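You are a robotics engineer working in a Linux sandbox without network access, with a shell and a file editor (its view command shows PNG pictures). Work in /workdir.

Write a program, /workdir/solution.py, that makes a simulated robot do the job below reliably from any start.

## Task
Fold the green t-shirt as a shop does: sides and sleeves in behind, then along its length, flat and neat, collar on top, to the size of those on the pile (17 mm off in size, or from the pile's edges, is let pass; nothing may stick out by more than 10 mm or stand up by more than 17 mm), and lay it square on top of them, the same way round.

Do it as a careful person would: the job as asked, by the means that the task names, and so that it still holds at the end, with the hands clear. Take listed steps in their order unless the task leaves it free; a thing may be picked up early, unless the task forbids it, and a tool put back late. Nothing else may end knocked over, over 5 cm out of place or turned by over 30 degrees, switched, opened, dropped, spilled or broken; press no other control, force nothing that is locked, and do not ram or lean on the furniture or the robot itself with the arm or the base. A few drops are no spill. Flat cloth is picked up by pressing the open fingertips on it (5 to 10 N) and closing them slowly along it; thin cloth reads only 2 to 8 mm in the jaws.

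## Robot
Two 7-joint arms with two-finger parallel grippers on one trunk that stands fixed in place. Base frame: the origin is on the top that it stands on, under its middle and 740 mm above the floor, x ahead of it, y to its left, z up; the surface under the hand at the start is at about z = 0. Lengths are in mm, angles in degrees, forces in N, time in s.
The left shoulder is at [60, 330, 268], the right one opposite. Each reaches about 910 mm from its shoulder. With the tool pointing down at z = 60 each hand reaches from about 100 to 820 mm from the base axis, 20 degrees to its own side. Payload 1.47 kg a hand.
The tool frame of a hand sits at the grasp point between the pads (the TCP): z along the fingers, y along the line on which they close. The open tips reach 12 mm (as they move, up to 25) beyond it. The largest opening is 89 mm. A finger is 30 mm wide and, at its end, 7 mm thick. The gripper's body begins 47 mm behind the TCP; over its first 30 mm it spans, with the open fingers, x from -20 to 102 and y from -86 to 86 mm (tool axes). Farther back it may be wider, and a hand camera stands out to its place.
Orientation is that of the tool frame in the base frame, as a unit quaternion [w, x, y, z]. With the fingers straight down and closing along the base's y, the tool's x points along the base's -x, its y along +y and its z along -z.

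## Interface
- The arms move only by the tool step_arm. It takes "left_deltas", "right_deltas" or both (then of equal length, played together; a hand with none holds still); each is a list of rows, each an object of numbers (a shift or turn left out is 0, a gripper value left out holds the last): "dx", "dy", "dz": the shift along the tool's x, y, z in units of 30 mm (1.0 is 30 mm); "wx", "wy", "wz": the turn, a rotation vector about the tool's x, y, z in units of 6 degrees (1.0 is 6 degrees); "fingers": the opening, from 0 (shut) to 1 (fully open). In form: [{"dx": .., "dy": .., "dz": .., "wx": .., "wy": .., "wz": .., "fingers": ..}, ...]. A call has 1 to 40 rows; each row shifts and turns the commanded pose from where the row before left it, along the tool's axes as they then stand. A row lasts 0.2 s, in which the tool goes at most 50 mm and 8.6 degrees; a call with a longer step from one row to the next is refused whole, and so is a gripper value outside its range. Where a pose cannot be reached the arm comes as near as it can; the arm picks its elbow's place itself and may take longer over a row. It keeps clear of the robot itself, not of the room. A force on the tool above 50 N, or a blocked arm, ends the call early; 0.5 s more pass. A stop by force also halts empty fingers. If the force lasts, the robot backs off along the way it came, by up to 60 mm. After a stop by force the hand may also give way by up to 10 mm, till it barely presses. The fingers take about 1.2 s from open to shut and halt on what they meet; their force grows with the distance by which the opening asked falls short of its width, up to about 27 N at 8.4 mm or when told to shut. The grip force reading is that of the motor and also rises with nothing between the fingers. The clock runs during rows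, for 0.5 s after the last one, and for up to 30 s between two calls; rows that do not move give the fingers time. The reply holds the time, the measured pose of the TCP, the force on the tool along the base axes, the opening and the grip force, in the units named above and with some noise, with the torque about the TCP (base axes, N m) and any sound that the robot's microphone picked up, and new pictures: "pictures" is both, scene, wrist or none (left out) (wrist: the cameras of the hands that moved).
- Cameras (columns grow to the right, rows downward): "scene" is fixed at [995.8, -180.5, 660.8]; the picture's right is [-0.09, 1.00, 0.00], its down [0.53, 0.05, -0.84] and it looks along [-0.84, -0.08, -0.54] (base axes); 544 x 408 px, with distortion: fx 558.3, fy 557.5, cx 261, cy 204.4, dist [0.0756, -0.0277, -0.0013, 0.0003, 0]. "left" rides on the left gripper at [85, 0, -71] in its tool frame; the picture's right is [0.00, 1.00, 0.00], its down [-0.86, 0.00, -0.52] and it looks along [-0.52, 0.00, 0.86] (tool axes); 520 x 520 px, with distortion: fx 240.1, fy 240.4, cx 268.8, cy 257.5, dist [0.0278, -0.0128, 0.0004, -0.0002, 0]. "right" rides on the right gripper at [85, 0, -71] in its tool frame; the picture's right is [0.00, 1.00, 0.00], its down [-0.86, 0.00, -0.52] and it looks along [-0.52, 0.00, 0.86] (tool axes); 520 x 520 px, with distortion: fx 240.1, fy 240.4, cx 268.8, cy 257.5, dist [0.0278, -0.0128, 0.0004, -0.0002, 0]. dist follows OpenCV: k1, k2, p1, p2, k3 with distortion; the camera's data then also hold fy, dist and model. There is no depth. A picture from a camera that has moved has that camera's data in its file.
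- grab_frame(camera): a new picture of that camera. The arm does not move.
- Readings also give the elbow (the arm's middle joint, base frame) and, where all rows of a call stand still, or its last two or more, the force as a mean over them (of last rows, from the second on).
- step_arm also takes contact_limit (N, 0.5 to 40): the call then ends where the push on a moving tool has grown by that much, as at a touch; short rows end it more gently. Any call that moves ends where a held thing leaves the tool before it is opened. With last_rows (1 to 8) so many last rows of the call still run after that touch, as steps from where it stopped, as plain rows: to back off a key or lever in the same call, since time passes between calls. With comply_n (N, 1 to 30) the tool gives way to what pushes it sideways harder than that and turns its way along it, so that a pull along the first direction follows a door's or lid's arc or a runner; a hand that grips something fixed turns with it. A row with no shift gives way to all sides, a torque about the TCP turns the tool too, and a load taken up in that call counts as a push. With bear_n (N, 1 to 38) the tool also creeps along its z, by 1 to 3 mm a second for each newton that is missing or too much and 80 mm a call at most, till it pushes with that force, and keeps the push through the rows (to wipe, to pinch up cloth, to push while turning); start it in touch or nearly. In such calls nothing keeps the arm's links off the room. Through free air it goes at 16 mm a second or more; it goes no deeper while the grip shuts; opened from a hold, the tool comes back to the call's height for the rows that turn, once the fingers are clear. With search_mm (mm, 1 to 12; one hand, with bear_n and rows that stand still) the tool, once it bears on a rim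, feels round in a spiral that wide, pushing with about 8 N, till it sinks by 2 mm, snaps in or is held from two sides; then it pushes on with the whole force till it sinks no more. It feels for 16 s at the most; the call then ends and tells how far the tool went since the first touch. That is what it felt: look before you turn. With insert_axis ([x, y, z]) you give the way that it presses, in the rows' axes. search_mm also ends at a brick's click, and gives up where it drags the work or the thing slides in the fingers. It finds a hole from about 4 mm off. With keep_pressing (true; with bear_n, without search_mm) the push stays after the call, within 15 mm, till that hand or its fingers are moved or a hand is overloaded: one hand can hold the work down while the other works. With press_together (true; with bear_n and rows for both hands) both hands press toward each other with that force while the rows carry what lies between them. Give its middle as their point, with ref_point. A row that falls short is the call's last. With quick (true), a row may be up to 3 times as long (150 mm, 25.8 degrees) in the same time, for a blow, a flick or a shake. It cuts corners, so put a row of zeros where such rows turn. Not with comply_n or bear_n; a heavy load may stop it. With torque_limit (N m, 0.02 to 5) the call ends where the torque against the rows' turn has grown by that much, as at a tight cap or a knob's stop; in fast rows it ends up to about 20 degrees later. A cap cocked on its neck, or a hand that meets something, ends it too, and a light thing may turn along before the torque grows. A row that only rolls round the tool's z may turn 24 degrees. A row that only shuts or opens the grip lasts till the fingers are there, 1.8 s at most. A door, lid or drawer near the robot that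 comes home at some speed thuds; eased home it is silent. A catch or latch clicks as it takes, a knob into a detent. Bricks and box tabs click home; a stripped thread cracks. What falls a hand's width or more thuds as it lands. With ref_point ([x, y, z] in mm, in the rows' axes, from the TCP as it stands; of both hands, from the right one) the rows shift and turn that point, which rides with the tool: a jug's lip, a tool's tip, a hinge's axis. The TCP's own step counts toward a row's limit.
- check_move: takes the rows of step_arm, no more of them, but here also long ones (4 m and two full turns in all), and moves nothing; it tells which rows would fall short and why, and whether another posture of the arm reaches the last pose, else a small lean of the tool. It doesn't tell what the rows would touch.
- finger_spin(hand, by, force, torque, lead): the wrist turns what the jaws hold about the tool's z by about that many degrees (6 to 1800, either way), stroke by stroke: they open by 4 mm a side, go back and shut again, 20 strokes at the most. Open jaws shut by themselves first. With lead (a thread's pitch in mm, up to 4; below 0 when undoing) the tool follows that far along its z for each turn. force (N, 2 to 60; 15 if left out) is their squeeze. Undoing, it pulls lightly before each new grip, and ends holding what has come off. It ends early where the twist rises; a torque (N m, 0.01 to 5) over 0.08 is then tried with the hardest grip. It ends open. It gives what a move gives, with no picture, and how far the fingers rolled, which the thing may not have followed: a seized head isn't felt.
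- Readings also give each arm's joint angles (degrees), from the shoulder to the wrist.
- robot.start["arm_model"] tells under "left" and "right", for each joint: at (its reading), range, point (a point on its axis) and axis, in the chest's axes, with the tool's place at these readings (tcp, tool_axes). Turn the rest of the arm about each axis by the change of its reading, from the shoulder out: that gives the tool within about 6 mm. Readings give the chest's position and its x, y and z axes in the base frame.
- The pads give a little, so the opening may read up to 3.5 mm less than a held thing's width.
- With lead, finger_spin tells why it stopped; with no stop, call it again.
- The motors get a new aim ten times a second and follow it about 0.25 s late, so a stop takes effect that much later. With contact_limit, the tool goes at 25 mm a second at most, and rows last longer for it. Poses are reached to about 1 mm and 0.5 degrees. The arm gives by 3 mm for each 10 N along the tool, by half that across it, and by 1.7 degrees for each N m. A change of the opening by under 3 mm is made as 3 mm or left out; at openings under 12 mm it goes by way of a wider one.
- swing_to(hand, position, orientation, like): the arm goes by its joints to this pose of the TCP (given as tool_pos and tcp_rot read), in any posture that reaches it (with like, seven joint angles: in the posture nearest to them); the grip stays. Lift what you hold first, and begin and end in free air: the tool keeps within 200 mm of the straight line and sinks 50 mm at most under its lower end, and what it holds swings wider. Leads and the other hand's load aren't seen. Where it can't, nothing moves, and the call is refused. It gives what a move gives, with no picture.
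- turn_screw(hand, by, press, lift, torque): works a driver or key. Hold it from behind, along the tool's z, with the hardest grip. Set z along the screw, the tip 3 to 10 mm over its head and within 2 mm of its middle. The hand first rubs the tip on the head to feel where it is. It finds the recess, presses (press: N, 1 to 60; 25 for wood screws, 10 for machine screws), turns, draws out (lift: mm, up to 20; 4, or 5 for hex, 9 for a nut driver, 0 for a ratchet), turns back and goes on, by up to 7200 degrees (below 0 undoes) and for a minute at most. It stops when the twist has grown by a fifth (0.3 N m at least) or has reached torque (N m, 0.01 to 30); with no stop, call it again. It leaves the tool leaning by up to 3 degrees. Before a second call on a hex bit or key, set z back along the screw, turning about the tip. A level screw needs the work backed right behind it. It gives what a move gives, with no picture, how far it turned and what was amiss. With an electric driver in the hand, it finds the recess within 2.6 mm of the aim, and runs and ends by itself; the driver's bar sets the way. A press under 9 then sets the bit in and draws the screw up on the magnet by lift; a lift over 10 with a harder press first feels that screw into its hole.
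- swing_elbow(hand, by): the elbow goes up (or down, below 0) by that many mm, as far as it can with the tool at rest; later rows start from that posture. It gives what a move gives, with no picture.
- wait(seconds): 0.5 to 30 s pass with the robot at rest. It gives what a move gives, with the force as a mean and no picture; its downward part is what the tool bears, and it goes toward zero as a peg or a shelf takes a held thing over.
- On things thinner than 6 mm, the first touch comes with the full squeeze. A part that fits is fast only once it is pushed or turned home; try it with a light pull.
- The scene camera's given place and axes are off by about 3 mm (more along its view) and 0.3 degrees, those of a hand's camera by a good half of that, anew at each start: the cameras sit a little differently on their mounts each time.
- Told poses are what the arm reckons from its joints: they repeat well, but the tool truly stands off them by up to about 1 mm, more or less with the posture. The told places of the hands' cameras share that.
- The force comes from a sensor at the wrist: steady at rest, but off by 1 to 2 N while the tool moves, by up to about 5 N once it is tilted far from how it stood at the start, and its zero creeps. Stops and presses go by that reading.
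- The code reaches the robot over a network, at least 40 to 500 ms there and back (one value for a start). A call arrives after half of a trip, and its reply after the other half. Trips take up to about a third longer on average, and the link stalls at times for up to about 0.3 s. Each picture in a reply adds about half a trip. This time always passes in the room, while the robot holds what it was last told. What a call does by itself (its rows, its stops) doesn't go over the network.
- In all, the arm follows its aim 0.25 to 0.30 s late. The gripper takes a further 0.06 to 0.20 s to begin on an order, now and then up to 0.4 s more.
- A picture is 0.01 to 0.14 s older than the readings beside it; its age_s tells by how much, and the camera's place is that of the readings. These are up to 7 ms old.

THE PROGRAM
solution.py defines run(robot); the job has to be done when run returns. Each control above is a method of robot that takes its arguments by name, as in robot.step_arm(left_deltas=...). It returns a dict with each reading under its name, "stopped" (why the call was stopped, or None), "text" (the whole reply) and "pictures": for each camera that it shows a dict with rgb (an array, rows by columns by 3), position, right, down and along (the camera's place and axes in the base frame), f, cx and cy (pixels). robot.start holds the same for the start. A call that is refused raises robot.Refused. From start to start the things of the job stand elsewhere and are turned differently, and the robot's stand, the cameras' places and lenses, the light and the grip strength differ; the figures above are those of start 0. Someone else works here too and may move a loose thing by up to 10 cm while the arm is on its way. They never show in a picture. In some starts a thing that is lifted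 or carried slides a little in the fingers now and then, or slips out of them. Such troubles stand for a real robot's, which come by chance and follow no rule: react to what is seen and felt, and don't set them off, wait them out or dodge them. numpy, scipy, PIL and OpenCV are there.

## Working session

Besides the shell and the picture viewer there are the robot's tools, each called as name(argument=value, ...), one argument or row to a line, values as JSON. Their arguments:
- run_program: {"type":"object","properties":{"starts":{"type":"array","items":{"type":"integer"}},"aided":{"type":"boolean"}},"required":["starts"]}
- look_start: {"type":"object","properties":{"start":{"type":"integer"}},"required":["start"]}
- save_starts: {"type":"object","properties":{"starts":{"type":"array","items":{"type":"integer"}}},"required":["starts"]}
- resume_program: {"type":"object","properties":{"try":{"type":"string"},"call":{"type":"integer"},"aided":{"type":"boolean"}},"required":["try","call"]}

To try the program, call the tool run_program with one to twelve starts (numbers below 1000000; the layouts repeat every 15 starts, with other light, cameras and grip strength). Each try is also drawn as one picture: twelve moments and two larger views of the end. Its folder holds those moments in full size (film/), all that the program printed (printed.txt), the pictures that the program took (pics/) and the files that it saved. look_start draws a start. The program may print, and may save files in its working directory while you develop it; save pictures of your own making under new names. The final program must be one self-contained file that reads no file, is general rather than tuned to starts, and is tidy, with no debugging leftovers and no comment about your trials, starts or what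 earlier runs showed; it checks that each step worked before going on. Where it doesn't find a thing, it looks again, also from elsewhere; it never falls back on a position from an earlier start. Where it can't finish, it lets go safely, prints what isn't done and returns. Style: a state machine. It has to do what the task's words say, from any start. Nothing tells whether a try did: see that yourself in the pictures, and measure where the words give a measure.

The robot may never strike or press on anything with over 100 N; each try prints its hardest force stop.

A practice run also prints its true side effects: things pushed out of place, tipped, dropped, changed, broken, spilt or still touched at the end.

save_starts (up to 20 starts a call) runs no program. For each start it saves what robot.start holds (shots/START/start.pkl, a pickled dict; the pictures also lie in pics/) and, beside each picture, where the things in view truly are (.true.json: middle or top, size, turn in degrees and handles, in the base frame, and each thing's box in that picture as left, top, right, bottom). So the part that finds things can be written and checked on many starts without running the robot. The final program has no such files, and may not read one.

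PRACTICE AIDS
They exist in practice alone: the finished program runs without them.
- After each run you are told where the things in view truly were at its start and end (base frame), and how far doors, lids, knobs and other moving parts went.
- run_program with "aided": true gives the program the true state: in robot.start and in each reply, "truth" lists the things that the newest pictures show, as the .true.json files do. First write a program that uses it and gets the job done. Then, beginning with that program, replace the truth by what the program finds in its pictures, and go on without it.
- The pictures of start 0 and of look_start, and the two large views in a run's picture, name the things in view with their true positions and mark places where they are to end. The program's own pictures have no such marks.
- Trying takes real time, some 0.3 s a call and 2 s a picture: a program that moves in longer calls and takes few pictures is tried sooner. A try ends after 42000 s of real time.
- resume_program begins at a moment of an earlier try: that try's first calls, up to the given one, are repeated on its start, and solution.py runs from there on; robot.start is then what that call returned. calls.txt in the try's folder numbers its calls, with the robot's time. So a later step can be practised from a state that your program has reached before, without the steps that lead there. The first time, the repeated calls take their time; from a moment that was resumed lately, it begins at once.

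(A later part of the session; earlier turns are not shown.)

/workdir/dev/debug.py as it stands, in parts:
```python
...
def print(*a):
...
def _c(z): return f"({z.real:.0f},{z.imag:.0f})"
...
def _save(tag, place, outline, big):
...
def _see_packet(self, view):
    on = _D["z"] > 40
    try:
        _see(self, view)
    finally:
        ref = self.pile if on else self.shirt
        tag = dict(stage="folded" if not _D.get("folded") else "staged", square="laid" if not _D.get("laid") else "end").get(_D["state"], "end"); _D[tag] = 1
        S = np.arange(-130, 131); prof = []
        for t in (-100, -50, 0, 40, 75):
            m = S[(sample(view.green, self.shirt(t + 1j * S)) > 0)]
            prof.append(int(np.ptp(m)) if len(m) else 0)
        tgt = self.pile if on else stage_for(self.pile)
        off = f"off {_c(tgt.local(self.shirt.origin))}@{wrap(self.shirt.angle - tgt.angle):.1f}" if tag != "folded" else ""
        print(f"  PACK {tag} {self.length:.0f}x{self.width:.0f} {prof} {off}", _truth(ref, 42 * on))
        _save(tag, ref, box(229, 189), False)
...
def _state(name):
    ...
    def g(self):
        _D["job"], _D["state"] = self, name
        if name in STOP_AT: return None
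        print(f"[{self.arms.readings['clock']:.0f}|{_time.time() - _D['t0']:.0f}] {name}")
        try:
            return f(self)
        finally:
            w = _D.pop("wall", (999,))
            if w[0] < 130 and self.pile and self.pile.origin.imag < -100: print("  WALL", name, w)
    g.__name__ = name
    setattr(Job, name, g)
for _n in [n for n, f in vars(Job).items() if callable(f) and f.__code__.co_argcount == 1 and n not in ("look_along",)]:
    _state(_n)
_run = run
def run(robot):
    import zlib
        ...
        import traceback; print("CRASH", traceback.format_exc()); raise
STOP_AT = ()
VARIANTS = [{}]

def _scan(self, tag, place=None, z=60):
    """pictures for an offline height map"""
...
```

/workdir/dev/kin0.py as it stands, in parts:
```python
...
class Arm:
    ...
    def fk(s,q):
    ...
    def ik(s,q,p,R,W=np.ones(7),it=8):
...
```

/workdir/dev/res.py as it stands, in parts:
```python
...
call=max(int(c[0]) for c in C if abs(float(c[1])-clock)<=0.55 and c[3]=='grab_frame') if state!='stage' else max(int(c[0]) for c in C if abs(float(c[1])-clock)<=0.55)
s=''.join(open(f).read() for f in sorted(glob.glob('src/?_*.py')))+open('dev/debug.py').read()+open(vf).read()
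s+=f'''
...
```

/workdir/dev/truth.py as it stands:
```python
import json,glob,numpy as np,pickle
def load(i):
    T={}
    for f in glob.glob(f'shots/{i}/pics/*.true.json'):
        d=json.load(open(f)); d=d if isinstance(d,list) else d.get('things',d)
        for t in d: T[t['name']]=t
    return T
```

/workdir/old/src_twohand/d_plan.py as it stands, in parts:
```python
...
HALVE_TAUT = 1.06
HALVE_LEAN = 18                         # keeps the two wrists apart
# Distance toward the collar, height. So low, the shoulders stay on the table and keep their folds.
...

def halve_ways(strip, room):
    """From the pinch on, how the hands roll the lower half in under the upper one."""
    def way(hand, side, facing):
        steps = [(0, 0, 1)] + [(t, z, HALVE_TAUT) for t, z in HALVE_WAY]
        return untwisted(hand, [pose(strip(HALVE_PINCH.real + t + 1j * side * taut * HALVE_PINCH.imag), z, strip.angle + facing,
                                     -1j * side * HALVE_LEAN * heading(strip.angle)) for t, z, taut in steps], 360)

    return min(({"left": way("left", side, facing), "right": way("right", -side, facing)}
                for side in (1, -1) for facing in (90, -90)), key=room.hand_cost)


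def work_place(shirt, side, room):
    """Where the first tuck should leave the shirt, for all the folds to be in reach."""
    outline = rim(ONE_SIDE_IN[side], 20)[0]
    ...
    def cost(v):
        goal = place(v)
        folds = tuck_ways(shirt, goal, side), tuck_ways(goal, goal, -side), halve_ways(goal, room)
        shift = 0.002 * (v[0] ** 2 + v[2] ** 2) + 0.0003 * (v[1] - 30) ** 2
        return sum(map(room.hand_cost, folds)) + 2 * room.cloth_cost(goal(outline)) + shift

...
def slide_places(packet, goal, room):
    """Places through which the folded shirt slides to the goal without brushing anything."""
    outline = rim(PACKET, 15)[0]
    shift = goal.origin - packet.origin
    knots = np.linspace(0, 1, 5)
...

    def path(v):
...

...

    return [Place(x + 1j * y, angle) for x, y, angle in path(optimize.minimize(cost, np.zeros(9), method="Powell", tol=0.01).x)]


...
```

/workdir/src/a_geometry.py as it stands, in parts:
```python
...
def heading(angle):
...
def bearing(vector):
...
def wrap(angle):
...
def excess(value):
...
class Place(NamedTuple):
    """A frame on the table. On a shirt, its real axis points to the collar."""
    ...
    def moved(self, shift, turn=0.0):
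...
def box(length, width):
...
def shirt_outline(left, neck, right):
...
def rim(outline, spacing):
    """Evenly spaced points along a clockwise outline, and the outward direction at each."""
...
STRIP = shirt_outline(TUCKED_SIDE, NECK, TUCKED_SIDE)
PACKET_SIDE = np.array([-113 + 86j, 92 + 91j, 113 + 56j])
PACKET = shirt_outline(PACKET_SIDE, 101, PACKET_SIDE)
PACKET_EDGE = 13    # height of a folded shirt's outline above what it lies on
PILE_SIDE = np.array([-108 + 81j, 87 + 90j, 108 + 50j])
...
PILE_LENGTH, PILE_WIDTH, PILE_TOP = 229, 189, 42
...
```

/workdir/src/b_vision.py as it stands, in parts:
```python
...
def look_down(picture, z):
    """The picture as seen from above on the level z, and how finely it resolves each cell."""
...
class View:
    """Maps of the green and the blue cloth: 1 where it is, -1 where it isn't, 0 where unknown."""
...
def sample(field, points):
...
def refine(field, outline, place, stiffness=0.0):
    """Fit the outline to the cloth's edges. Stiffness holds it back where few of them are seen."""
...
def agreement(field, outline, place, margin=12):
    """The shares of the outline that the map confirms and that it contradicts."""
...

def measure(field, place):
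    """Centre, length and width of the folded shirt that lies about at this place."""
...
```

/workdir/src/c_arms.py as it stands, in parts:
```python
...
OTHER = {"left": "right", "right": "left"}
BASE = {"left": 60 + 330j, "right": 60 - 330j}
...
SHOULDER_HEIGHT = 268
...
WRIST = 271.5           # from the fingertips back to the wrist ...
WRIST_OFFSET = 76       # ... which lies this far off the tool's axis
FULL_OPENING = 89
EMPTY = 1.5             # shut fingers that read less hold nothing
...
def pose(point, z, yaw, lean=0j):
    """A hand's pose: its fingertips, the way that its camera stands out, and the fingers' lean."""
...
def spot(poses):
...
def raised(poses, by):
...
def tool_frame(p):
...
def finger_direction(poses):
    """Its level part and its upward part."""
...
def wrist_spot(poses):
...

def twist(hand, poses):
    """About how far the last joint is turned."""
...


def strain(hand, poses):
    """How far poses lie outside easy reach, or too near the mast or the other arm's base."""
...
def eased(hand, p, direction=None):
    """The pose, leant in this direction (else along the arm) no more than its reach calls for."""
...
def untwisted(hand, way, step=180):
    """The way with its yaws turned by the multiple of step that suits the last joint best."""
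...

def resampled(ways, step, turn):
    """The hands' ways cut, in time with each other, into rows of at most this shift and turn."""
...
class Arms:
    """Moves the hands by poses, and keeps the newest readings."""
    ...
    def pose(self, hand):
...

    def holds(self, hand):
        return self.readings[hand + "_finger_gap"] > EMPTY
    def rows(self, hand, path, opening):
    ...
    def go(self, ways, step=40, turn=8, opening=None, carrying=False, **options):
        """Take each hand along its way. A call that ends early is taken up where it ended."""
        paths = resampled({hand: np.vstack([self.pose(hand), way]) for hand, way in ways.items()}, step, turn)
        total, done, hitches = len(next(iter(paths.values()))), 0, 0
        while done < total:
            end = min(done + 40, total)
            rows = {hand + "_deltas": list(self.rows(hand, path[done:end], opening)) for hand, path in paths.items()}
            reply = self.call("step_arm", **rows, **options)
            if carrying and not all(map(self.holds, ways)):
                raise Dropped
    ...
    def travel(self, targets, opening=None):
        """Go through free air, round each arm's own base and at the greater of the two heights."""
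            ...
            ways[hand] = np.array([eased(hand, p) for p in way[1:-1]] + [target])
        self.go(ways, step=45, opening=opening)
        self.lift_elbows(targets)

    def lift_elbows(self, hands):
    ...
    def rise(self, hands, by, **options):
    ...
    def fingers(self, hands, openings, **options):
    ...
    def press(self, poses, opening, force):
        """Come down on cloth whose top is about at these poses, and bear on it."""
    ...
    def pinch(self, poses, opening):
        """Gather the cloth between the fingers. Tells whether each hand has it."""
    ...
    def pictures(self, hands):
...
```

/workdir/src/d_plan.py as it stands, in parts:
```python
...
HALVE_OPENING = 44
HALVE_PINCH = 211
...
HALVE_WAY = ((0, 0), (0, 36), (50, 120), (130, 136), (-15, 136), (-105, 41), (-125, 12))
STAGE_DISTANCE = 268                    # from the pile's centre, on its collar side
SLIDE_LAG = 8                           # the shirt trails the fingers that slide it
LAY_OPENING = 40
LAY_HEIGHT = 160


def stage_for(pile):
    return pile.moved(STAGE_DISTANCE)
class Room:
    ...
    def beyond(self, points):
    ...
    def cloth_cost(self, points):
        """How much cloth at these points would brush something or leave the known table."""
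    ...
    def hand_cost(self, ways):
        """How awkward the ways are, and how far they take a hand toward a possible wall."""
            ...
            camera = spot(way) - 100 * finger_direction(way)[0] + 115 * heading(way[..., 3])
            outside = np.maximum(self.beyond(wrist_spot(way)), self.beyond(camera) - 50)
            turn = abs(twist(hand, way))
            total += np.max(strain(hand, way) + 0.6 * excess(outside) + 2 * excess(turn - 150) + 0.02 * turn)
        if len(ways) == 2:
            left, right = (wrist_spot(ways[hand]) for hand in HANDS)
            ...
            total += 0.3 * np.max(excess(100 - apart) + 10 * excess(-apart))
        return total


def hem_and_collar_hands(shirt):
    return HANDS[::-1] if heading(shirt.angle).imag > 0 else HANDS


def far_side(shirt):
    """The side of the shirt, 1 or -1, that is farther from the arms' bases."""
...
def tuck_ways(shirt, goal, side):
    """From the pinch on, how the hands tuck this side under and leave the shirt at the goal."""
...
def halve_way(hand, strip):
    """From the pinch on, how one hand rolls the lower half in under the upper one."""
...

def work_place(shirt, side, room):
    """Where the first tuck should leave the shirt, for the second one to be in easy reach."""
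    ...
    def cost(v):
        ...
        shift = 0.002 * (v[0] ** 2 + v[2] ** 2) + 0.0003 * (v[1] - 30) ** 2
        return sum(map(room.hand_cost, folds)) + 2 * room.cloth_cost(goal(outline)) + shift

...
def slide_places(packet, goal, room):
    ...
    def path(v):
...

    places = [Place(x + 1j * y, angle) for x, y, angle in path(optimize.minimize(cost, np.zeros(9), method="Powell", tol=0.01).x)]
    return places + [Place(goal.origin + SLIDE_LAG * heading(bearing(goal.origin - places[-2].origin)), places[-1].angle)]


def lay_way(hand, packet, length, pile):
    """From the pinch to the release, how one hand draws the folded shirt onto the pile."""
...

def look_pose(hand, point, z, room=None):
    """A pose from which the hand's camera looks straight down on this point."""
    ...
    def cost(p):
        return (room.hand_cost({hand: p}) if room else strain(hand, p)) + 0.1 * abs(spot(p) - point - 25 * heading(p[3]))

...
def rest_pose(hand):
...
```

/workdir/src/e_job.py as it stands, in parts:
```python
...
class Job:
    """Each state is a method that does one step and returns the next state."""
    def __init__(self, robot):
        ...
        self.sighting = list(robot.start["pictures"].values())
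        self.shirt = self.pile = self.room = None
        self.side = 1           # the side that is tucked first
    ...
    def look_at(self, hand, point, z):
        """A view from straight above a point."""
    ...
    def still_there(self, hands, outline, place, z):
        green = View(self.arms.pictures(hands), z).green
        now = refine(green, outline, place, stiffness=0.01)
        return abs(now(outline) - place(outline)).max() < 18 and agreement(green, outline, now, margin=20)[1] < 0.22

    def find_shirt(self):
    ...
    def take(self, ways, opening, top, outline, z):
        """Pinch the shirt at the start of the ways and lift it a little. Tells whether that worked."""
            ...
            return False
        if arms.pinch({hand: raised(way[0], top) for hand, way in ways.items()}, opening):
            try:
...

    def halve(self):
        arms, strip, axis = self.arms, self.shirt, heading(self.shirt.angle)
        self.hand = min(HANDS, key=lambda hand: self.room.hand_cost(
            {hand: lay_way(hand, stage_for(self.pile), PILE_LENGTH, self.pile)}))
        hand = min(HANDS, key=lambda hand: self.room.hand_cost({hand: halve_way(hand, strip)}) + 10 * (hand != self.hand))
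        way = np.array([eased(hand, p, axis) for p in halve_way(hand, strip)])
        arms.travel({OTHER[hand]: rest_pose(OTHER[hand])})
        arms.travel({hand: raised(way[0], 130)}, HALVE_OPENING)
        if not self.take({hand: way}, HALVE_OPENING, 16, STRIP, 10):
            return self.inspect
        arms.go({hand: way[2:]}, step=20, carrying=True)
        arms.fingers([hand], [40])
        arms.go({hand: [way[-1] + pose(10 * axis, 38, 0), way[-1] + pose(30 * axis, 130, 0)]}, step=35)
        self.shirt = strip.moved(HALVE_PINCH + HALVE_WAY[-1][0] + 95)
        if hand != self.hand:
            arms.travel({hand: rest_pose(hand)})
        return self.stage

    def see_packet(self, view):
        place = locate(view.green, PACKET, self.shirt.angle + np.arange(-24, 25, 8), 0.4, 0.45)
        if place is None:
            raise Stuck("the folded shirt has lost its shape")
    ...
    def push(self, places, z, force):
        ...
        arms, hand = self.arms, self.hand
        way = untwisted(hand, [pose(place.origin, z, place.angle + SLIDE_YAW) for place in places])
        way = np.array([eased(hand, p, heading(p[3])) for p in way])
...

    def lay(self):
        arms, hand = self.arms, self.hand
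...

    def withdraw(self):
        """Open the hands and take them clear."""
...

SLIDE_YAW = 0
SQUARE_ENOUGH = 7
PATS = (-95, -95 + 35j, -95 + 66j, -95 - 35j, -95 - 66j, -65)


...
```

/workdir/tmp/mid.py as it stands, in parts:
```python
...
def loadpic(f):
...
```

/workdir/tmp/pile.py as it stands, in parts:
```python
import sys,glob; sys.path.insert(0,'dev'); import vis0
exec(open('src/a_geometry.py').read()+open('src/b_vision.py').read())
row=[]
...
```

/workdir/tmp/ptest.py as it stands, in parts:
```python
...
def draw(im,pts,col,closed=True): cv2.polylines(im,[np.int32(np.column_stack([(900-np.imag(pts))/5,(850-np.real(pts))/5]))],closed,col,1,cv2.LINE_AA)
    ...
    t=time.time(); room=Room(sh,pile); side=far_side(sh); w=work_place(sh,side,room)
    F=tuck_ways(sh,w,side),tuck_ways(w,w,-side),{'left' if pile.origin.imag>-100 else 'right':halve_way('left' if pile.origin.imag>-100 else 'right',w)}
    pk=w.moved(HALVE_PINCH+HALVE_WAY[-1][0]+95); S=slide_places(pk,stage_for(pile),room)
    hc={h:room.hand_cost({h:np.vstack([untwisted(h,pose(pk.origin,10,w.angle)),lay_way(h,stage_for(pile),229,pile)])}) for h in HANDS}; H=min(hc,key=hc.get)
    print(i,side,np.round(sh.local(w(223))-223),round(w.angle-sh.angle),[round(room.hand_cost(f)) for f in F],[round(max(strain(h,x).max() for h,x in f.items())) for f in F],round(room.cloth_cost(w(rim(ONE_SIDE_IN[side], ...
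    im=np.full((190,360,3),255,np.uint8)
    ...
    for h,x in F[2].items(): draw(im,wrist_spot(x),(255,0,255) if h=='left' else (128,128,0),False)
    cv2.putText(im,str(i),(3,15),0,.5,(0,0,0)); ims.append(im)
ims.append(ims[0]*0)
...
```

View /workdir/tmp/a.png

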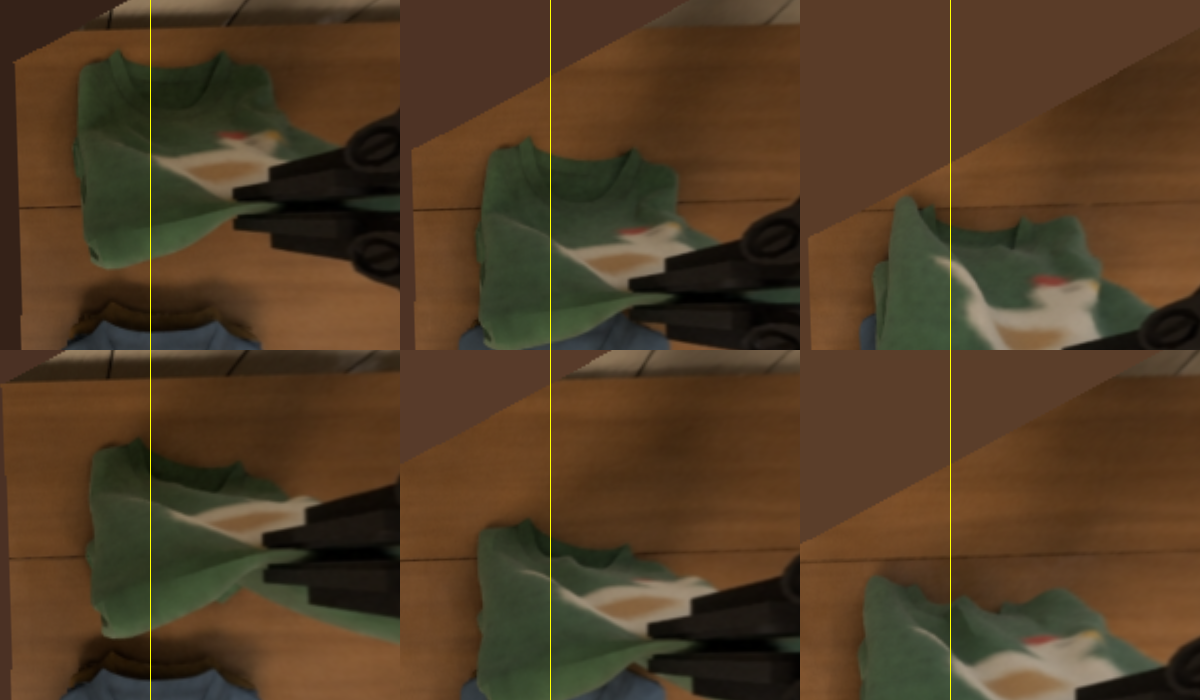

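```bash
cd /workdir && mkdir -p old/src_onehand && cp src/*.py old/src_onehand/ && cp old/src_twohand/{d_plan,e_job}.py src/ && python3 - <<'E'
import re
def sub(f,a,b):
    s=open(f).read(); assert s.count(a)==1,(f,a,s.count(a)); open(f,'w').write(s.replace(a,b))
d='src/d_plan.py'; c='src/c_arms.py'; e='src/e_job.py'; a='src/a_geometry.py'; b='src/b_vision.py'
sub(d,'HALVE_LEAN = 18                         # keeps the two wrists apart','HALVE_LEAN = 22                         # of the far hand, to keep the two wrists apart')
sub(d,'STAGE_DISTANCE = 268 ','SLIDE_LAG = 8                           # the shirt trails the fingers that slide it\nSTAGE_DISTANCE = 268 ')
sub(d,'''    return [Place(x + 1j * y, angle) for x, y, angle in path(optimize.minimize(cost, np.zeros(9), method="Powell", tol=0.01).x)]
''','''    places = [Place(x + 1j * y, angle) for x, y, angle in path(optimize.minimize(cost, np.zeros(9), method="Powell", tol=0.01).x)]
    return places + [Place(goal.origin + SLIDE_LAG * heading(bearing(goal.origin - places[-2].origin)), places[-1].angle)]
''')
sub(d,'''            outside = np.maximum(self.beyond(wrist_spot(way)), self.beyond(camera) - 50)
            turn = abs(twist(hand, way))
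            total += np.max(strain(hand, way) + 0.6 * excess(outside) + 2 * excess(turn - 150) + 0.02 * turn)
''','''            outside = excess(np.maximum(self.beyond(wrist_spot(way)), self.beyond(camera)))
            folded = excess(360 - abs(wrist_spot(way) - BASE[hand]))
            turn = abs(twist(hand, way))
            total += np.max(strain(hand, way) + 0.6 * outside + 0.15 * folded + 2 * excess(turn - 150) + 0.02 * turn)
''')
s=open(d).read(); i=s.index('def halve_ways'); j=s.index('def work_place')
s=s[:i]+'''def halve_ways(strip, room):
    """From the pinch on, how the hands roll the lower half in under the upper one."""
    def way(hand, side, lean, facing):
        steps = [(0, 0, 1)] + [(t, z, HALVE_TAUT) for t, z in HALVE_WAY]
        return untwisted(hand, [pose(strip(HALVE_PINCH.real + t + 1j * side * taut * HALVE_PINCH.imag), z, strip.angle + side * facing,
                                     -1j * side * lean * heading(strip.angle)) for t, z, taut in steps], 360)

    far = far_side(strip)
    return min(({hand: way(hand, far, HALVE_LEAN, far_facing), OTHER[hand]: way(OTHER[hand], -far, 0, near_facing)}
                for hand in HANDS for far_facing, near_facing in ((90, 90), (90, -90), (-90, 90))), key=room.hand_cost)


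'''+s[j:]
i=s.index('def lay_way'); j=s.index('def look_pose')
s=s[:i]+'''def lay_way(hand, packet, length, pile, steer=0.0):
    """From the pinch to the release, how one hand draws the folded shirt onto the pile.

    To steer, the hand swerves sideways while the collar end is still being dragged.
    """
    grip = -(length - LAY_OPENING) / 2
    end = -length / 2 + LAY_OPENING - 16
    pile = Place(pile.origin, packet.angle + wrap(pile.angle - packet.angle))
    steps = [(packet, grip, 0), (packet, grip + 10, 41), (packet, grip + 30, LAY_HEIGHT), (pile, end + 205, SIGHT_HEIGHT),
             (pile, end + 115 + 1j * steer, LAY_HEIGHT), (pile, end + 20 + 0.4j * steer, PILE_TOP + 34),
             (pile, end, PILE_TOP + 14), (pile, end - 12, PILE_TOP + 14)]
    return untwisted(hand, [eased(hand, pose(place(t), z, place.angle + 90)) for place, t, z in steps])


'''+s[j:]
s=s.replace('LAY_HEIGHT = 160\n','LAY_HEIGHT = 160\nSIGHT_HEIGHT = 120                      # at which the trailing collar end lies flat and in view\nSTEER_GAIN = 0.8\n')
open(d,'w').write(s)
sub(a,'PACKET_EDGE = 13','COLLAR_END = np.array([70 + 91j, 95 + 88j, 99 + 66j, 113 + 54j, 100 + 40j, 97, 100 - 40j, 113 - 54j, 99 - 66j, 95 - 88j, 70 - 91j])\nPACKET_EDGE = 13')
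sub(c,'''        total, done, hitches = len(next(iter(paths.values()))), 0, 0
        while done < total:
            end = min(done + 40, total)
''','''        total, done, hitches = len(next(iter(paths.values()))), 0, 0
        batch = 6 if any(elbow_may_stray(hand, path) for hand, path in paths.items()) else 40
        while done < total:
            self.lift_elbows(filter(self.elbow_astray, ways))
            end = min(done + batch, total)
''')
sub(c,'''def resampled(''','''def elbow_may_stray(hand, path):
    return abs(wrist_spot(path) - BASE[hand]).min() < 260 or np.ptp(path[:, 3]) > 70


def resampled(''')
sub(c,'''    def holds(self, hand):''','''    def elbow_astray(self, hand):
        arm = Place(BASE[hand], bearing(wrist_spot(self.pose(hand)) - BASE[hand]))
        return abs(arm.local(complex(*self.readings[hand + "_elbow"][:2])).imag) > 55

    def holds(self, hand):''')
sub(c,'''        self.go(ways, step=45, opening=opening)
        self.lift_elbows(targets)
''','''        self.go(ways, step=45, opening=opening)
        self.lift_elbows(targets)
''')
s=open(e).read(); i=s.index('    def halve(self)'); j=s.index('    def see_packet')
s=s[:i]+'''    def halve(self):
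        arms, strip, axis = self.arms, self.shirt, heading(self.shirt.angle)
        ways = {hand: np.array([eased(hand, p, axis) for p in way]) for hand, way in halve_ways(strip, self.room).items()}
        apart = {hand: ways[hand][0] + pose(t * axis, 170, 0) for hand, t in zip(hem_and_collar_hands(strip), (-110, 110))}
        arms.go(apart, opening=HALVE_OPENING)
        arms.lift_elbows(HANDS)
        if not self.take(ways, HALVE_OPENING, 16, STRIP, 10):
            arms.go(apart)
            return self.inspect
        arms.go({hand: way[2:] for hand, way in ways.items()}, step=20, carrying=True)
        arms.fingers(HANDS, [40])
        arms.go({hand: [way[-1] + pose(10 * axis, 38, 0), way[-1] + pose(20 * axis, 100, 0), apart[hand]]
                 for hand, way in ways.items()}, step=35)
        self.shirt = strip.moved(HALVE_PINCH.real + HALVE_WAY[-1][0] + 95)
        self.hand = min(HANDS, key=lambda hand: self.room.hand_cost(
            {hand: np.vstack([untwisted(hand, pose(self.shirt.origin, 10, strip.angle)),
                              lay_way(hand, stage_for(self.pile), PILE_LENGTH, self.pile)])}))
        arms.travel({hand: rest_pose(hand) for hand in HANDS})
        return self.stage

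'''+s[j:]
i=s.index('    def lay(self)'); j=s.index('    def withdraw')
s=s[:i]+'''    def collar_drift(self):
        """How far the trailing collar end lies to the side of the pile's middle line."""
        green = View(self.arms.pictures([self.hand]), 5).green
        hand = self.pile.local(spot(self.arms.pose(self.hand))).real
        collar = locate_collar(green, self.pile.moved(hand + 45))
        return self.pile.local(collar(NECK_IN_PACKET)).imag if collar else 0.0

    def lay(self):
        arms, hand = self.arms, self.hand
        way = lay_way(hand, self.shirt, self.length, self.pile)
        arms.travel({hand: raised(way[0], 130)}, LAY_OPENING)
        if not self.take({hand: way}, LAY_OPENING, 22, PACKET, PACKET_EDGE):
            return self.stage
        arms.go({hand: way[2:4]}, step=15, turn=5, carrying=True)
        way = lay_way(hand, self.shirt, self.length, self.pile, -STEER_GAIN * self.collar_drift())
        arms.go({hand: way[4:-1]}, step=15, turn=5, carrying=True)
        arms.go({hand: way[-1]}, step=5, opening=LAY_OPENING)
        arms.rise([hand], 60)
        self.shirt = self.pile
        return self.pat

    def pat(self):
        arms, hand = self.arms, self.hand
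        self.see_packet(self.look_at(self.hand, self.pile.origin, PILE_TOP + PACKET_EDGE))
        for local in PATS:
            p = eased(hand, untwisted(hand, pose(self.shirt(local), PILE_TOP + 22, self.shirt.angle)))
            if strain(hand, p) < 5 and abs(spot(p) - BASE[hand]) > 150:
                if arms.pose(hand)[2] > 150 or abs(p[3] - arms.pose(hand)[3]) > 90:
                    arms.travel({hand: raised(p, 60)}, 0)
                arms.press({hand: p}, 0, 12)
                arms.rise([hand], 35)
        return self.check

    def check(self):
        self.see_packet(self.look_at(self.hand, self.pile.origin, PILE_TOP + PACKET_EDGE))
        return None

'''+s[j:]
s=s.replace('''SLIDE_YAW = 0
SQUARE_ENOUGH = 7
PATS = (-95, -95 + 35j, -95 + 66j, -95 - 35j, -95 - 66j, -65)
''','''PATS = (60 + 66j, 20 + 66j, -20 + 66j, -55 + 66j, -90 + 62j, -92 + 30j, -92, -92 - 30j, -90 - 62j, -55 - 66j, -20 - 66j, 20 - 66j, 60 - 66j)
''').replace(' + SLIDE_YAW','')
open(e,'w').write(s)
sub(a,'PACKET = shirt_outline(PACKET_SIDE, 101, PACKET_SIDE)','NECK_IN_PACKET = 101\nPACKET = shirt_outline(PACKET_SIDE, NECK_IN_PACKET, PACKET_SIDE)')
sub(b,'def measure(','''def locate_collar(field, guess):
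    """Where the folded shirt lies, going by its collar end alone, or None."""
    points, normals = (part[:-36] for part in rim(COLLAR_END, 5))
    probes = np.array([2, 5, 9])[:, None] * normals
    shifts = np.arange(-45, 46, 1.5)[:, None] + 1j * np.arange(-60, 61, 1.5)
    found = []
    for turn in range(-16, 17, 2):
        trials = Place(guess(shifts + NECK_IN_PACKET * (1 - heading(turn)))[..., None, None], guess.angle + turn)
        contrast = (sample(field, trials(points - probes)) - sample(field, trials(points + probes))).mean((2, 3))
        found.append((contrast.max(), Place(trials.origin.flat[contrast.argmax()], trials.angle)))
    contrast, place = max(found, key=lambda entry: entry[0])
    return place if contrast > 1.0 else None


def measure(''')
E
cat > tmp/mid3.py <<'E'
exec(open('tmp/mid.py').read().split("if __name__")[0])
import time
P=Place(246+482j,-1.7); rows=[]
print(len(rim(COLLAR_END,5)[0]), rim(COLLAR_END,5)[0][-38:-34])
for r in ('033','035'):
    fs=sorted(glob.glob(f'runs/{r}_start13/pics/*.png'))
    n=[i for i,f in enumerate(fs) if 195<json.load(open(f[:-4]+'.json'))['position'][2]<280][-3:]
    a=[]
    for i in n:
        p=loadpic(fs[i]); top,f=look_down(p,5); t=time.time()
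        h=P.local(complex(*p['position'][:2])).real
        c=locate_collar(View([p],5).green,P.moved(h+(45 if r=='033' else 0))); print(h,c and (P.local(c(101)),c.angle-P.angle),time.time()-t)
        L=np.arange(420,70,-1.)[:,None]+1j*np.arange(150,-250,-1)
        im=np.dstack([sample(top[...,c],P(L)) for c in (2,1,0)]).astype(np.uint8)
        if c: o=P.local(c(COLLAR_END)); cv2.polylines(im,[np.int32(np.column_stack([150-o.imag,420-o.real]))],False,(0,255,255))
        a.append(im)
    rows.append(np.hstack(a))
cv2.imwrite('tmp/a.png',np.vstack(rows))
E
python3 tmp/mid3.py
```

```text
86 [77.5-90.1j        72.5-90.7j        70. -88.47222222j 70. -83.41666667j]
204.73024059221174 (np.complex128(355.23024059221177-18.000000000000046j), 0.0) 0.8216991424560547
115.16489201335152 (np.complex128(264.1648920133515-28.49999999999994j), -6.0) 0.8192675113677979
26.163679857660856 (np.complex128(193.16367985766087-31.49999999999996j), -4.0) 0.8152310848236084
203.81580359606173 None 0.8202743530273438
115.34427650729201 (np.complex128(226.84427650729202-22.500000000000036j), -14.0) 0.8196015357971191
26.82825005239464 None 0.8188652992248535
```

View /workdir/tmp/a.png

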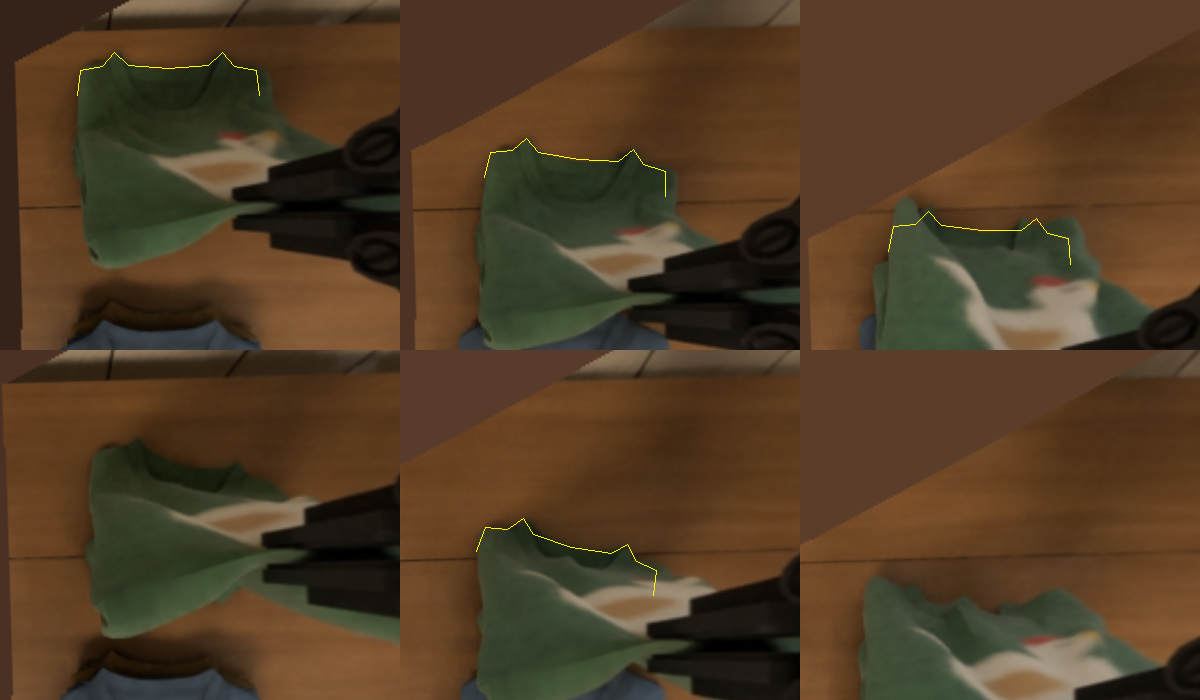

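```bash
cd /workdir && python3 - <<'E'
def sub(f,a,b):
    s=open(f).read(); assert s.count(a)==1,(f,a,s.count(a)); open(f,'w').write(s.replace(a,b))
b='src/b_vision.py'; e='src/e_job.py'
sub(b,'''    points, normals = (part[:-36] for part in rim(COLLAR_END, 5))
    probes = np.array([2, 5, 9])[:, None] * normals
''','''    points, normals = rim(COLLAR_END, 5)
    free_edge = normals.real > -0.5
    points, probes = points[free_edge], np.array([[2], [5], [9]]) * normals[free_edge]
''')
sub(e,'''        green = View(self.arms.pictures(hands), z).green
        now = refine(green, outline, place, stiffness=0.01)
        return abs(now(outline) - place(outline)).max() < 18 and agreement(green, outline, now, margin=20)[1] < 0.22
''','''        """A doubt is settled once a new look from above has found the shirt in the same place."""
        if self.doubted and abs(self.doubted(outline) - place(outline)).max() < 10:
            return True
        green = View(self.arms.pictures(hands), z).green
        now = refine(green, outline, place, stiffness=0.01)
        if abs(now(outline) - place(outline)).max() < 18 and agreement(green, outline, now, margin=20)[1] < 0.22:
            return True
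        self.doubted = place
        return False
''')
sub(e,'self.shirt = self.pile = self.room = None','self.shirt = self.pile = self.room = self.doubted = None')
sub(e,'''        if arms.pinch({hand: raised''','''        self.doubted = None
        if arms.pinch({hand: raised''')
d='dev/debug.py'
sub(d,'square="laid" if not _D.get("laid") else "end"','pat="laid"')
sub(d,'not in ("look_along",)','not in ("look_along", "collar_drift")')
sub(d,'''_run = run
''','''_drift = Job.collar_drift
def _driftd(self):
    r = _drift(self); T = [t for t in self.arms.readings.get("truth", []) if "green" in t["name"]]
    print(f"  DRIFT {r:.1f}", *[_c(self.pile.local(complex(*t["neck"][:2]))) for t in T]); _save("drift", self.pile.moved(230), box(2, 2), False); return r
Job.collar_drift = _driftd
_astray = Arms.elbow_astray
def _astrayd(self, hand):
    r = _astray(self, hand)
    if r: _D["astray"] = _D.get("astray", 0) + 1
    return r
Arms.elbow_astray = _astrayd
_run = run
''')
sub(d,'''            w = _D.pop("wall", (999,))
''','''            w = _D.pop("wall", (999,))
            if _D.get("astray"): print("  ELBOW", name, _D.pop("astray"))
            if name == "check" and SCAN: _scan(self, "end")
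''')
sub(d,'STOP_AT = ()','STOP_AT = ()\nSCAN = True')
s=open('tmp/ptest.py').read()
s=s.replace("{'left' if pile.origin.imag>-100 else 'right':halve_way('left' if pile.origin.imag>-100 else 'right',w)}","halve_ways(w,room)").replace("HALVE_PINCH+HALVE","HALVE_PINCH.real+HALVE")
s=s.replace("'tw',[round(abs(twist(h,x)).max()) for h,x in F[2].items()]","'wr',[round(min(abs(wrist_spot(x)-BASE[h]).min() for h,x in f.items())) for f in F],[(h[0],round(abs(twist(h,x)).max()),round(wrap(x[0,3]))) for h,x in F[2].items()]")
s=s.replace("    cv2.putText","    for h,x in F[2].items(): draw(im,spot(x)-100*finger_direction(x)[0]+115*heading(x[:,3]),(0,0,0),False)\n    cv2.putText")
open('tmp/ptest.py','w').write(s)
E
python3 tmp/ptest.py
```

```text
0 1 (44+38j) -2 [5, 4, 18] [1, 0, 0] 0 wr [335, 345, 250] [('l', 94, 51), ('r', 44, 51)] right 13 slide [0, 0, 0, 1, 0, 2] 0.4s
1 -1 (-5-84j) 4 [42, 35, 17] [0, 0, 0] 0 wr [223, 251, 292] [('r', 148, 173), ('l', 150, 173)] left 41 slide [0, 0, 0, 2, 0, 2] 0.4s
2 -1 (68-40j) -1 [35, 26, 13] [5, 0, 0] 0 wr [242, 271, 284] [('r', 67, -23), ('l', 42, -23)] left 42 slide [0, 0, 0, 15, 0, 2] 0.4s
3 1 (70+42j) 0 [10, 2, 17] [5, 0, 0] 0 wr [307, 353, 261] [('l', 89, 47), ('r', 40, 47)] right 13 slide [0, 0, 0, 3, 0, 2] 0.4s
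4 1 (87+41j) -2 [18, 2, 21] [16, 0, 0] 0 wr [308, 356, 250] [('l', 92, 49), ('r', 44, 49)] right 13 slide [0, 0, 0, 3, 0, 2] 0.4s
5 -1 (-22-107j) 6 [26, 17, 23] [0, 0, 0] 0 wr [249, 273, 391] [('l', 157, -172), ('r', 150, -172)] left 45 slide [0, 0, 0, 1, 0, 2] 0.3s
6 -1 (-15-119j) 6 [34, 26, 23] [0, 0, 0] 0 wr [226, 251, 360] [('l', 157, -174), ('r', 145, -174)] left 25 slide [0, 0, 0, 0, 0, 2] 0.3s
7 -1 (-6-82j) 5 [42, 35, 16] [0, 0, 0] 0 wr [225, 251, 294] [('r', 148, 174), ('l', 150, 174)] left 43 slide [0, 0, 0, 8, 0, 2] 0.4s
8 -1 (24-124j) -16 [61, 19, 69] [0, 0, 5] 30 wr [216, 252, 507] [('r', 170, 165), ('l', 146, 165)] left 21 slide [0, 0, 0, 0, 0, 1] 0.4s
9 -1 (-10-124j) -3 [23, 19, 32] [0, 0, 0] 0 wr [225, 251, 436] [('l', 160, -168), ('r', 150, -168)] left 28 slide [0, 0, 0, 0, 0, 2] 0.3s
10 -1 (-22-122j) 6 [19, 14, 32] [0, 0, 0] 0 wr [259, 285, 424] [('l', 160, -172), ('r', 150, -172)] left 41 slide [0, 0, 0, 7, 0, 2] 0.4s
11 -1 (-19-93j) 0 [40, 33, 15] [0, 0, 0] 0 wr [231, 258, 300] [('r', 149, 174), ('l', 150, 174)] left 36 slide [0, 0, 0, 0, 0, 2] 0.2s
12 1 (68+46j) 0 [13, 4, 18] [10, 0, 0] 0 wr [300, 343, 269] [('l', 89, 48), ('r', 39, 48)] right 13 slide [0, 0, 0, 0, 0, 2] 0.4s
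13 -1 (29-119j) 2 [41, 33, 24] [0, 0, 0] 0 wr [228, 251, 303] [('r', 149, 173), ('l', 150, 173)] left 43 slide [0, 0, 0, 3, 0, 2] 0.4s
14 -1 (-17-109j) 0 [23, 18, 30] [0, 0, 0] 0 wr [234, 259, 424] [('l', 158, -168), ('r', 152, -168)] left 31 slide [0, 0, 0, 0, 0, 2] 0.2s
```

View /workdir/tmp/a.png

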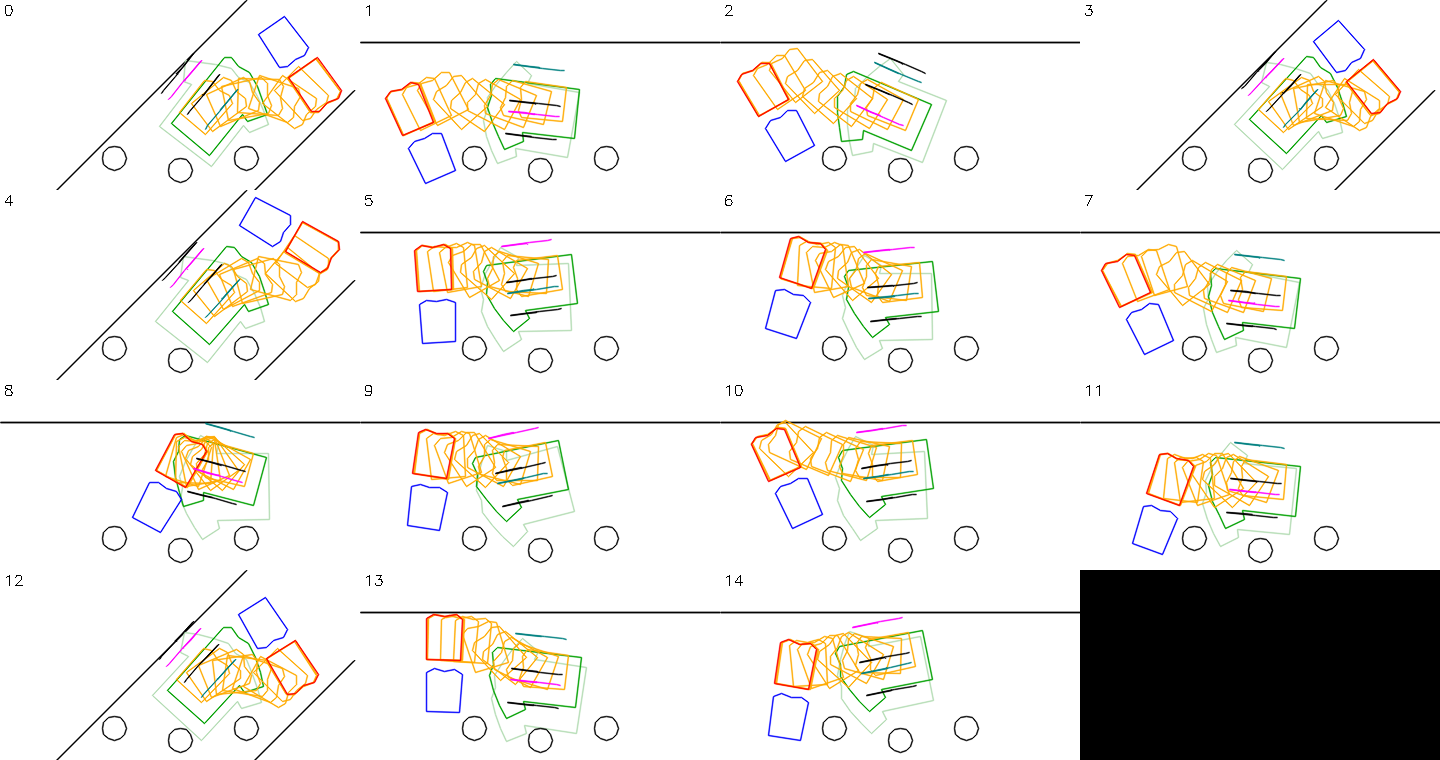

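```bash
cd /workdir && cat > tmp/elb.py <<'E'
import sys,pickle; sys.path.insert(0,'dev')
from kin0 import *
exec(''.join(open(f'src/{f}.py').read() for f in 'a_geometry b_vision c_arms'.split()))
S=pickle.load(open('shots/0/start.pkl','rb')); A=Arm(S,'right')
print(np.round(A.P).astype(int).tolist(), S['right_elbow'], np.degrees(A.lim).round().tolist())
for z in (0,60,140,280):
    out=[]
    for d in (420,360,320,280,250,220,195):
        p,R=tool_frame(pose(BASE['right']+d,z,0))
        best=None
        for s in (1,-1):
            q=np.radians([0,0,0,120,0,60,0.]); W=np.array([1,1,0,1,1,1,1.])
            q=A.ik(q,p,R,W,40); p0,R0,P,_=A.fk(q)
        out.append((d,round(np.degrees(q[1])),round(np.degrees(q[3])),round(P[3][0]-60),round(np.linalg.norm(p0-p))))
    print(z,out)
E
python3 tmp/elb.py; grep -h WALL runs/02*/log.txt | head -20
```

```text
[[60, -330, 268], [60, -330, 268], [16, -229, 539], [61, -252, 555], [352, -443, 514], [352, -443, 514], [413, -489, 417]] [60.9, -251.8, 555.1] [[-175.0, 175.0], [-116.0, 118.0], [-175.0, 175.0], [-3.0, 181.0], [-175.0, 175.0], [-95.0, 178.0], [-175.0, 175.0]]
0 [(420, 13, 140, 119, 0), (360, 5, 152, 78, 0), (320, -1, 160, 47, 0), (280, -8, 167, 12, 0), (250, -14, 173, -18, 0), (220, -21, 179, -55, 0), (195, -29, 184, -94, 0)]
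60 [(420, 4, 138, 74, 0), (360, -6, 150, 22, 0), (320, -14, 158, -18, 0), (280, -22, 166, -64, 0), (250, -30, 171, -103, 0), (220, -40, 176, -148, 0), (195, -50, 181, -191, 0)]
140 [(420, -5, 133, 28, 0), (360, -16, 145, -32, 0), (320, -25, 152, -76, 0), (280, -35, 159, -123, 0), (250, -43, 163, -160, 0), (220, -52, 168, -198, 0), (195, -60, 171, -229, 0)]
280 [(420, -11, 117, -7, 0), (360, -23, 127, -67, 0), (320, -31, 133, -107, 0), (280, -40, 138, -146, 0), (250, -46, 142, -175, 0), (220, -53, 145, -201, 0), (195, -58, 147, -222, 0)]
  WALL halve (122, [-4, -21, 53])
  WALL stage (39, [22, -33, 17])
  WALL inspect (114, [-8, -23, 20])
  WALL stage (86, [21, -23, 23])
  WALL inspect (110, [-4, -22, 16])
  WALL stage (82, [24, -23, 19])
  WALL inspect (124, [-17, -26, 28])
  WALL stage (71, [16, -28, 26])
```

```bash
cd /workdir && python3 - <<'E'
import pickle,numpy as np
for i in range(15):
    S=pickle.load(open(f'shots/{i}/start.pkl','rb')); p=S['pictures']['scene']; print(i,np.round(p['position']),np.round(p['along'],2),np.round(S['left_tool_pos']),np.round(S['right_tool_pos']))
E
```

```text
0 [ 996. -180.  661.] [-0.84 -0.08 -0.54] [500. -16. 315.] [ 414. -489.  267.]
1 [155. 821. 718.] [ 0.23 -0.78 -0.59] [397. 439. 287.] [511.   0. 286.]
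2 [ 374. -476.  580.] [-0.32  0.75 -0.58] [439. 478. 331.] [390. -39. 307.]
3 [ 807. -477.  647.] [-0.73  0.39 -0.56] [462. -24. 244.] [ 296. -452.  282.]
4 [ 771. -782.  573.] [-0.57  0.7  -0.42] [463. -15. 330.] [ 383. -534.  342.]
5 [ 226. -505.  607.] [-0.03  0.81 -0.59] [411. 268. 270.] [381. -90. 314.]
6 [ 488. -296.  654.] [-0.47  0.53 -0.71] [422. 482. 319.] [388.  56. 332.]
7 [153. 921. 609.] [ 0.27 -0.85 -0.45] [447. 471. 236.] [463.  15. 275.]
8 [ 568. -667.  707.] [-0.49  0.57 -0.66] [455. -81. 300.] [ 280. -430.  302.]
9 [566. 792. 700.] [-0.38 -0.7  -0.6 ] [364. 528. 327.] [462.  33. 236.]
10 [ 515. -389.  568.] [-0.5   0.66 -0.56] [389. 509. 299.] [462.  28. 337.]
11 [  76. -267.  806.] [ 0.08  0.63 -0.78] [344. 369. 343.] [462. -34. 260.]
12 [1082.  234.  890.] [-0.68 -0.41 -0.61] [384. -77. 302.] [ 409. -456.  336.]
13 [ 106. -554.  541.] [ 0.37  0.79 -0.49] [380. 264. 316.] [ 451. -102.  238.]
14 [  90. -208.  784.] [ 0.29  0.54 -0.79] [402. 465. 267.] [462.  12. 233.]
```

```bash
cd /workdir && python3 - <<'E'
def sub(f,a,b):
    s=open(f).read(); assert s.count(a)==1,(f,a,s.count(a)); open(f,'w').write(s.replace(a,b))
d='src/d_plan.py'; c='src/c_arms.py'
sub(c,'FULL_OPENING = 89','UPPER_ARM, FOREARM = 298, 350\nFULL_OPENING = 89')
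sub(c,'def twist(hand','''def elbow_spot(hand, poses):
    """About where the raised elbow stands."""
    out = wrist_spot(poses) - BASE[hand]
    reach = abs(out) - WRIST_OFFSET + 1j * (poses[..., 2] + WRIST - SHOULDER_HEIGHT)
    spread = np.arccos(np.clip((UPPER_ARM ** 2 + abs(reach) ** 2 - FOREARM ** 2) / (2 * UPPER_ARM * abs(reach)), -1, 1))
    return BASE[hand] + heading(bearing(out)) * UPPER_ARM * np.cos(np.angle(reach) + spread)


def twist(hand''')
sub(d,'''            folded = excess(360 - abs(wrist_spot(way) - BASE[hand]))
''','')
sub(d,' + 0.15 * folded','')
sub(d,'''        return total

''','''        return total

    def arm_cost(self, ways):
        """The same, and how far they take an elbow back toward a possible wall."""
        return self.hand_cost(ways) + sum(1.5 * excess(self.beyond(elbow_spot(hand, way)) - 80).max() for hand, way in ways.items())

''')
sub(d,"(-90, 90))), key=room.hand_cost)","(-90, 90))), key=room.arm_cost)")
sub(d,'''        folds = tuck_ways(shirt, goal, side), tuck_ways(goal, goal, -side), halve_ways(goal, room)
''','''        folds = room.hand_cost(tuck_ways(shirt, goal, side)) + room.hand_cost(tuck_ways(goal, goal, -side)) \\
            + room.arm_cost(halve_ways(goal, room))
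''')
sub(d,'sum(map(room.hand_cost, folds)) + 2','folds + 2')
sub(d,'(room.hand_cost({hand: p}) if room','(room.arm_cost({hand: p}) if room')
s=open('tmp/ptest.py').read()
s=s.replace("H,round(hc[H]),","'ap',round(ap(F[2])),'el',round(max(room.beyond(elbow_spot(h,x)).max() for h,x in F[2].items())),'X',round(max(max(wrist_spot(x).real.max(),(spot(x)-100*finger_direction(x)[0]+115*heading(x[:,3])).real.max()) for x in F[2].values())),H,round(hc[H]),").replace("'slide',[round(room.cloth_cost(p(rim(PACKET,15)[0]))) for p in S],","")
s=s.replace("for i in range(15)","""def ap(ways):
    left, right = (wrist_spot(ways[hand]) for hand in HANDS)
    return np.maximum(Place(BASE["right"], bearing(right - BASE["right"])).local(left).imag,-Place(BASE["left"], bearing(left - BASE["left"])).local(right).imag).min()
for i in range(15)""")
open('tmp/ptest.py','w').write(s)
E
python3 tmp/ptest.py
```

```text
0 1 (75+49j) 0 [2, 2, 7] [0, 0, 0] 0 wr [335, 371, 258] [('l', 94, 52), ('r', 47, 52)] ap 225 el 80 X 610 right 13 0.4s
1 -1 (-6-84j) 4 [3, 3, 7] [0, 0, 0] 0 wr [223, 250, 292] [('r', 148, 173), ('l', 150, 173)] ap 123 el -26 X 526 left 23 0.3s
2 -1 (33-39j) -1 [3, 3, 2] [0, 1, 0] 0 wr [235, 250, 286] [('r', 65, -22), ('l', 46, -22)] ap 178 el 43 X 568 left 24 0.3s
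3 1 (57+86j) -3 [2, 2, 32] [0, 0, 0] 0 wr [307, 343, 312] [('l', 83, 45), ('r', 32, 45)] ap 224 el 80 X 617 right 13 0.4s
4 1 (107+67j) 0 [9, 2, 18] [7, 0, 0] 0 wr [308, 368, 271] [('l', 92, 51), ('r', 45, 51)] ap 226 el 80 X 617 right 13 0.5s
5 -1 (-39-73j) 7 [3, 3, 13] [0, 0, 0] 0 wr [229, 250, 355] [('l', 153, -171), ('r', 150, -171)] ap 104 el -16 X 568 left 26 0.4s
6 -1 (-18-95j) -4 [3, 3, 6] [0, 0, 0] 0 wr [223, 250, 292] [('r', 150, 176), ('l', 150, 176)] ap 117 el 66 X 535 left 13 0.3s
7 -1 (-5-80j) 5 [3, 3, 6] [0, 0, 0] 0 wr [223, 251, 292] [('r', 148, 174), ('l', 150, 174)] ap 123 el 29 X 526 left 24 0.4s
8 -1 (38-73j) -3 [58, 40, 39] [0, 7, 1] 40 wr [208, 244, 476] [('r', 30, -3), ('l', 66, -3)] ap 11 el -35 X 611 left 2 0.3s
9 -1 (-12-121j) -3 [3, 3, 31] [0, 0, 0] 0 wr [224, 250, 433] [('l', 160, -168), ('r', 150, -168)] ap 81 el -32 X 611 left 13 0.3s
10 -1 (-47-53j) -3 [3, 3, 10] [0, 0, 0] 0 wr [224, 251, 344] [('l', 41, -1), ('r', 64, -1)] ap 74 el -16 X 589 left 22 0.6s
11 -1 (-10-89j) 1 [3, 3, 6] [0, 0, 0] 0 wr [223, 250, 292] [('r', 149, 175), ('l', 150, 175)] ap 120 el -4 X 531 left 15 0.3s
12 1 (72+69j) -1 [2, 2, 20] [0, 0, 0] 0 wr [300, 347, 294] [('l', 86, 47), ('r', 36, 47)] ap 225 el 80 X 611 right 13 0.4s
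13 -1 (36-110j) 2 [3, 3, 10] [0, 1, 0] 0 wr [223, 250, 291] [('r', 148, 173), ('l', 151, 173)] ap 124 el 77 X 526 left 25 0.4s
14 -1 (-19-96j) -1 [3, 3, 26] [0, 0, 0] 0 wr [226, 251, 410] [('l', 158, -169), ('r', 150, -169)] ap 88 el -29 X 600 left 13 0.3s
```

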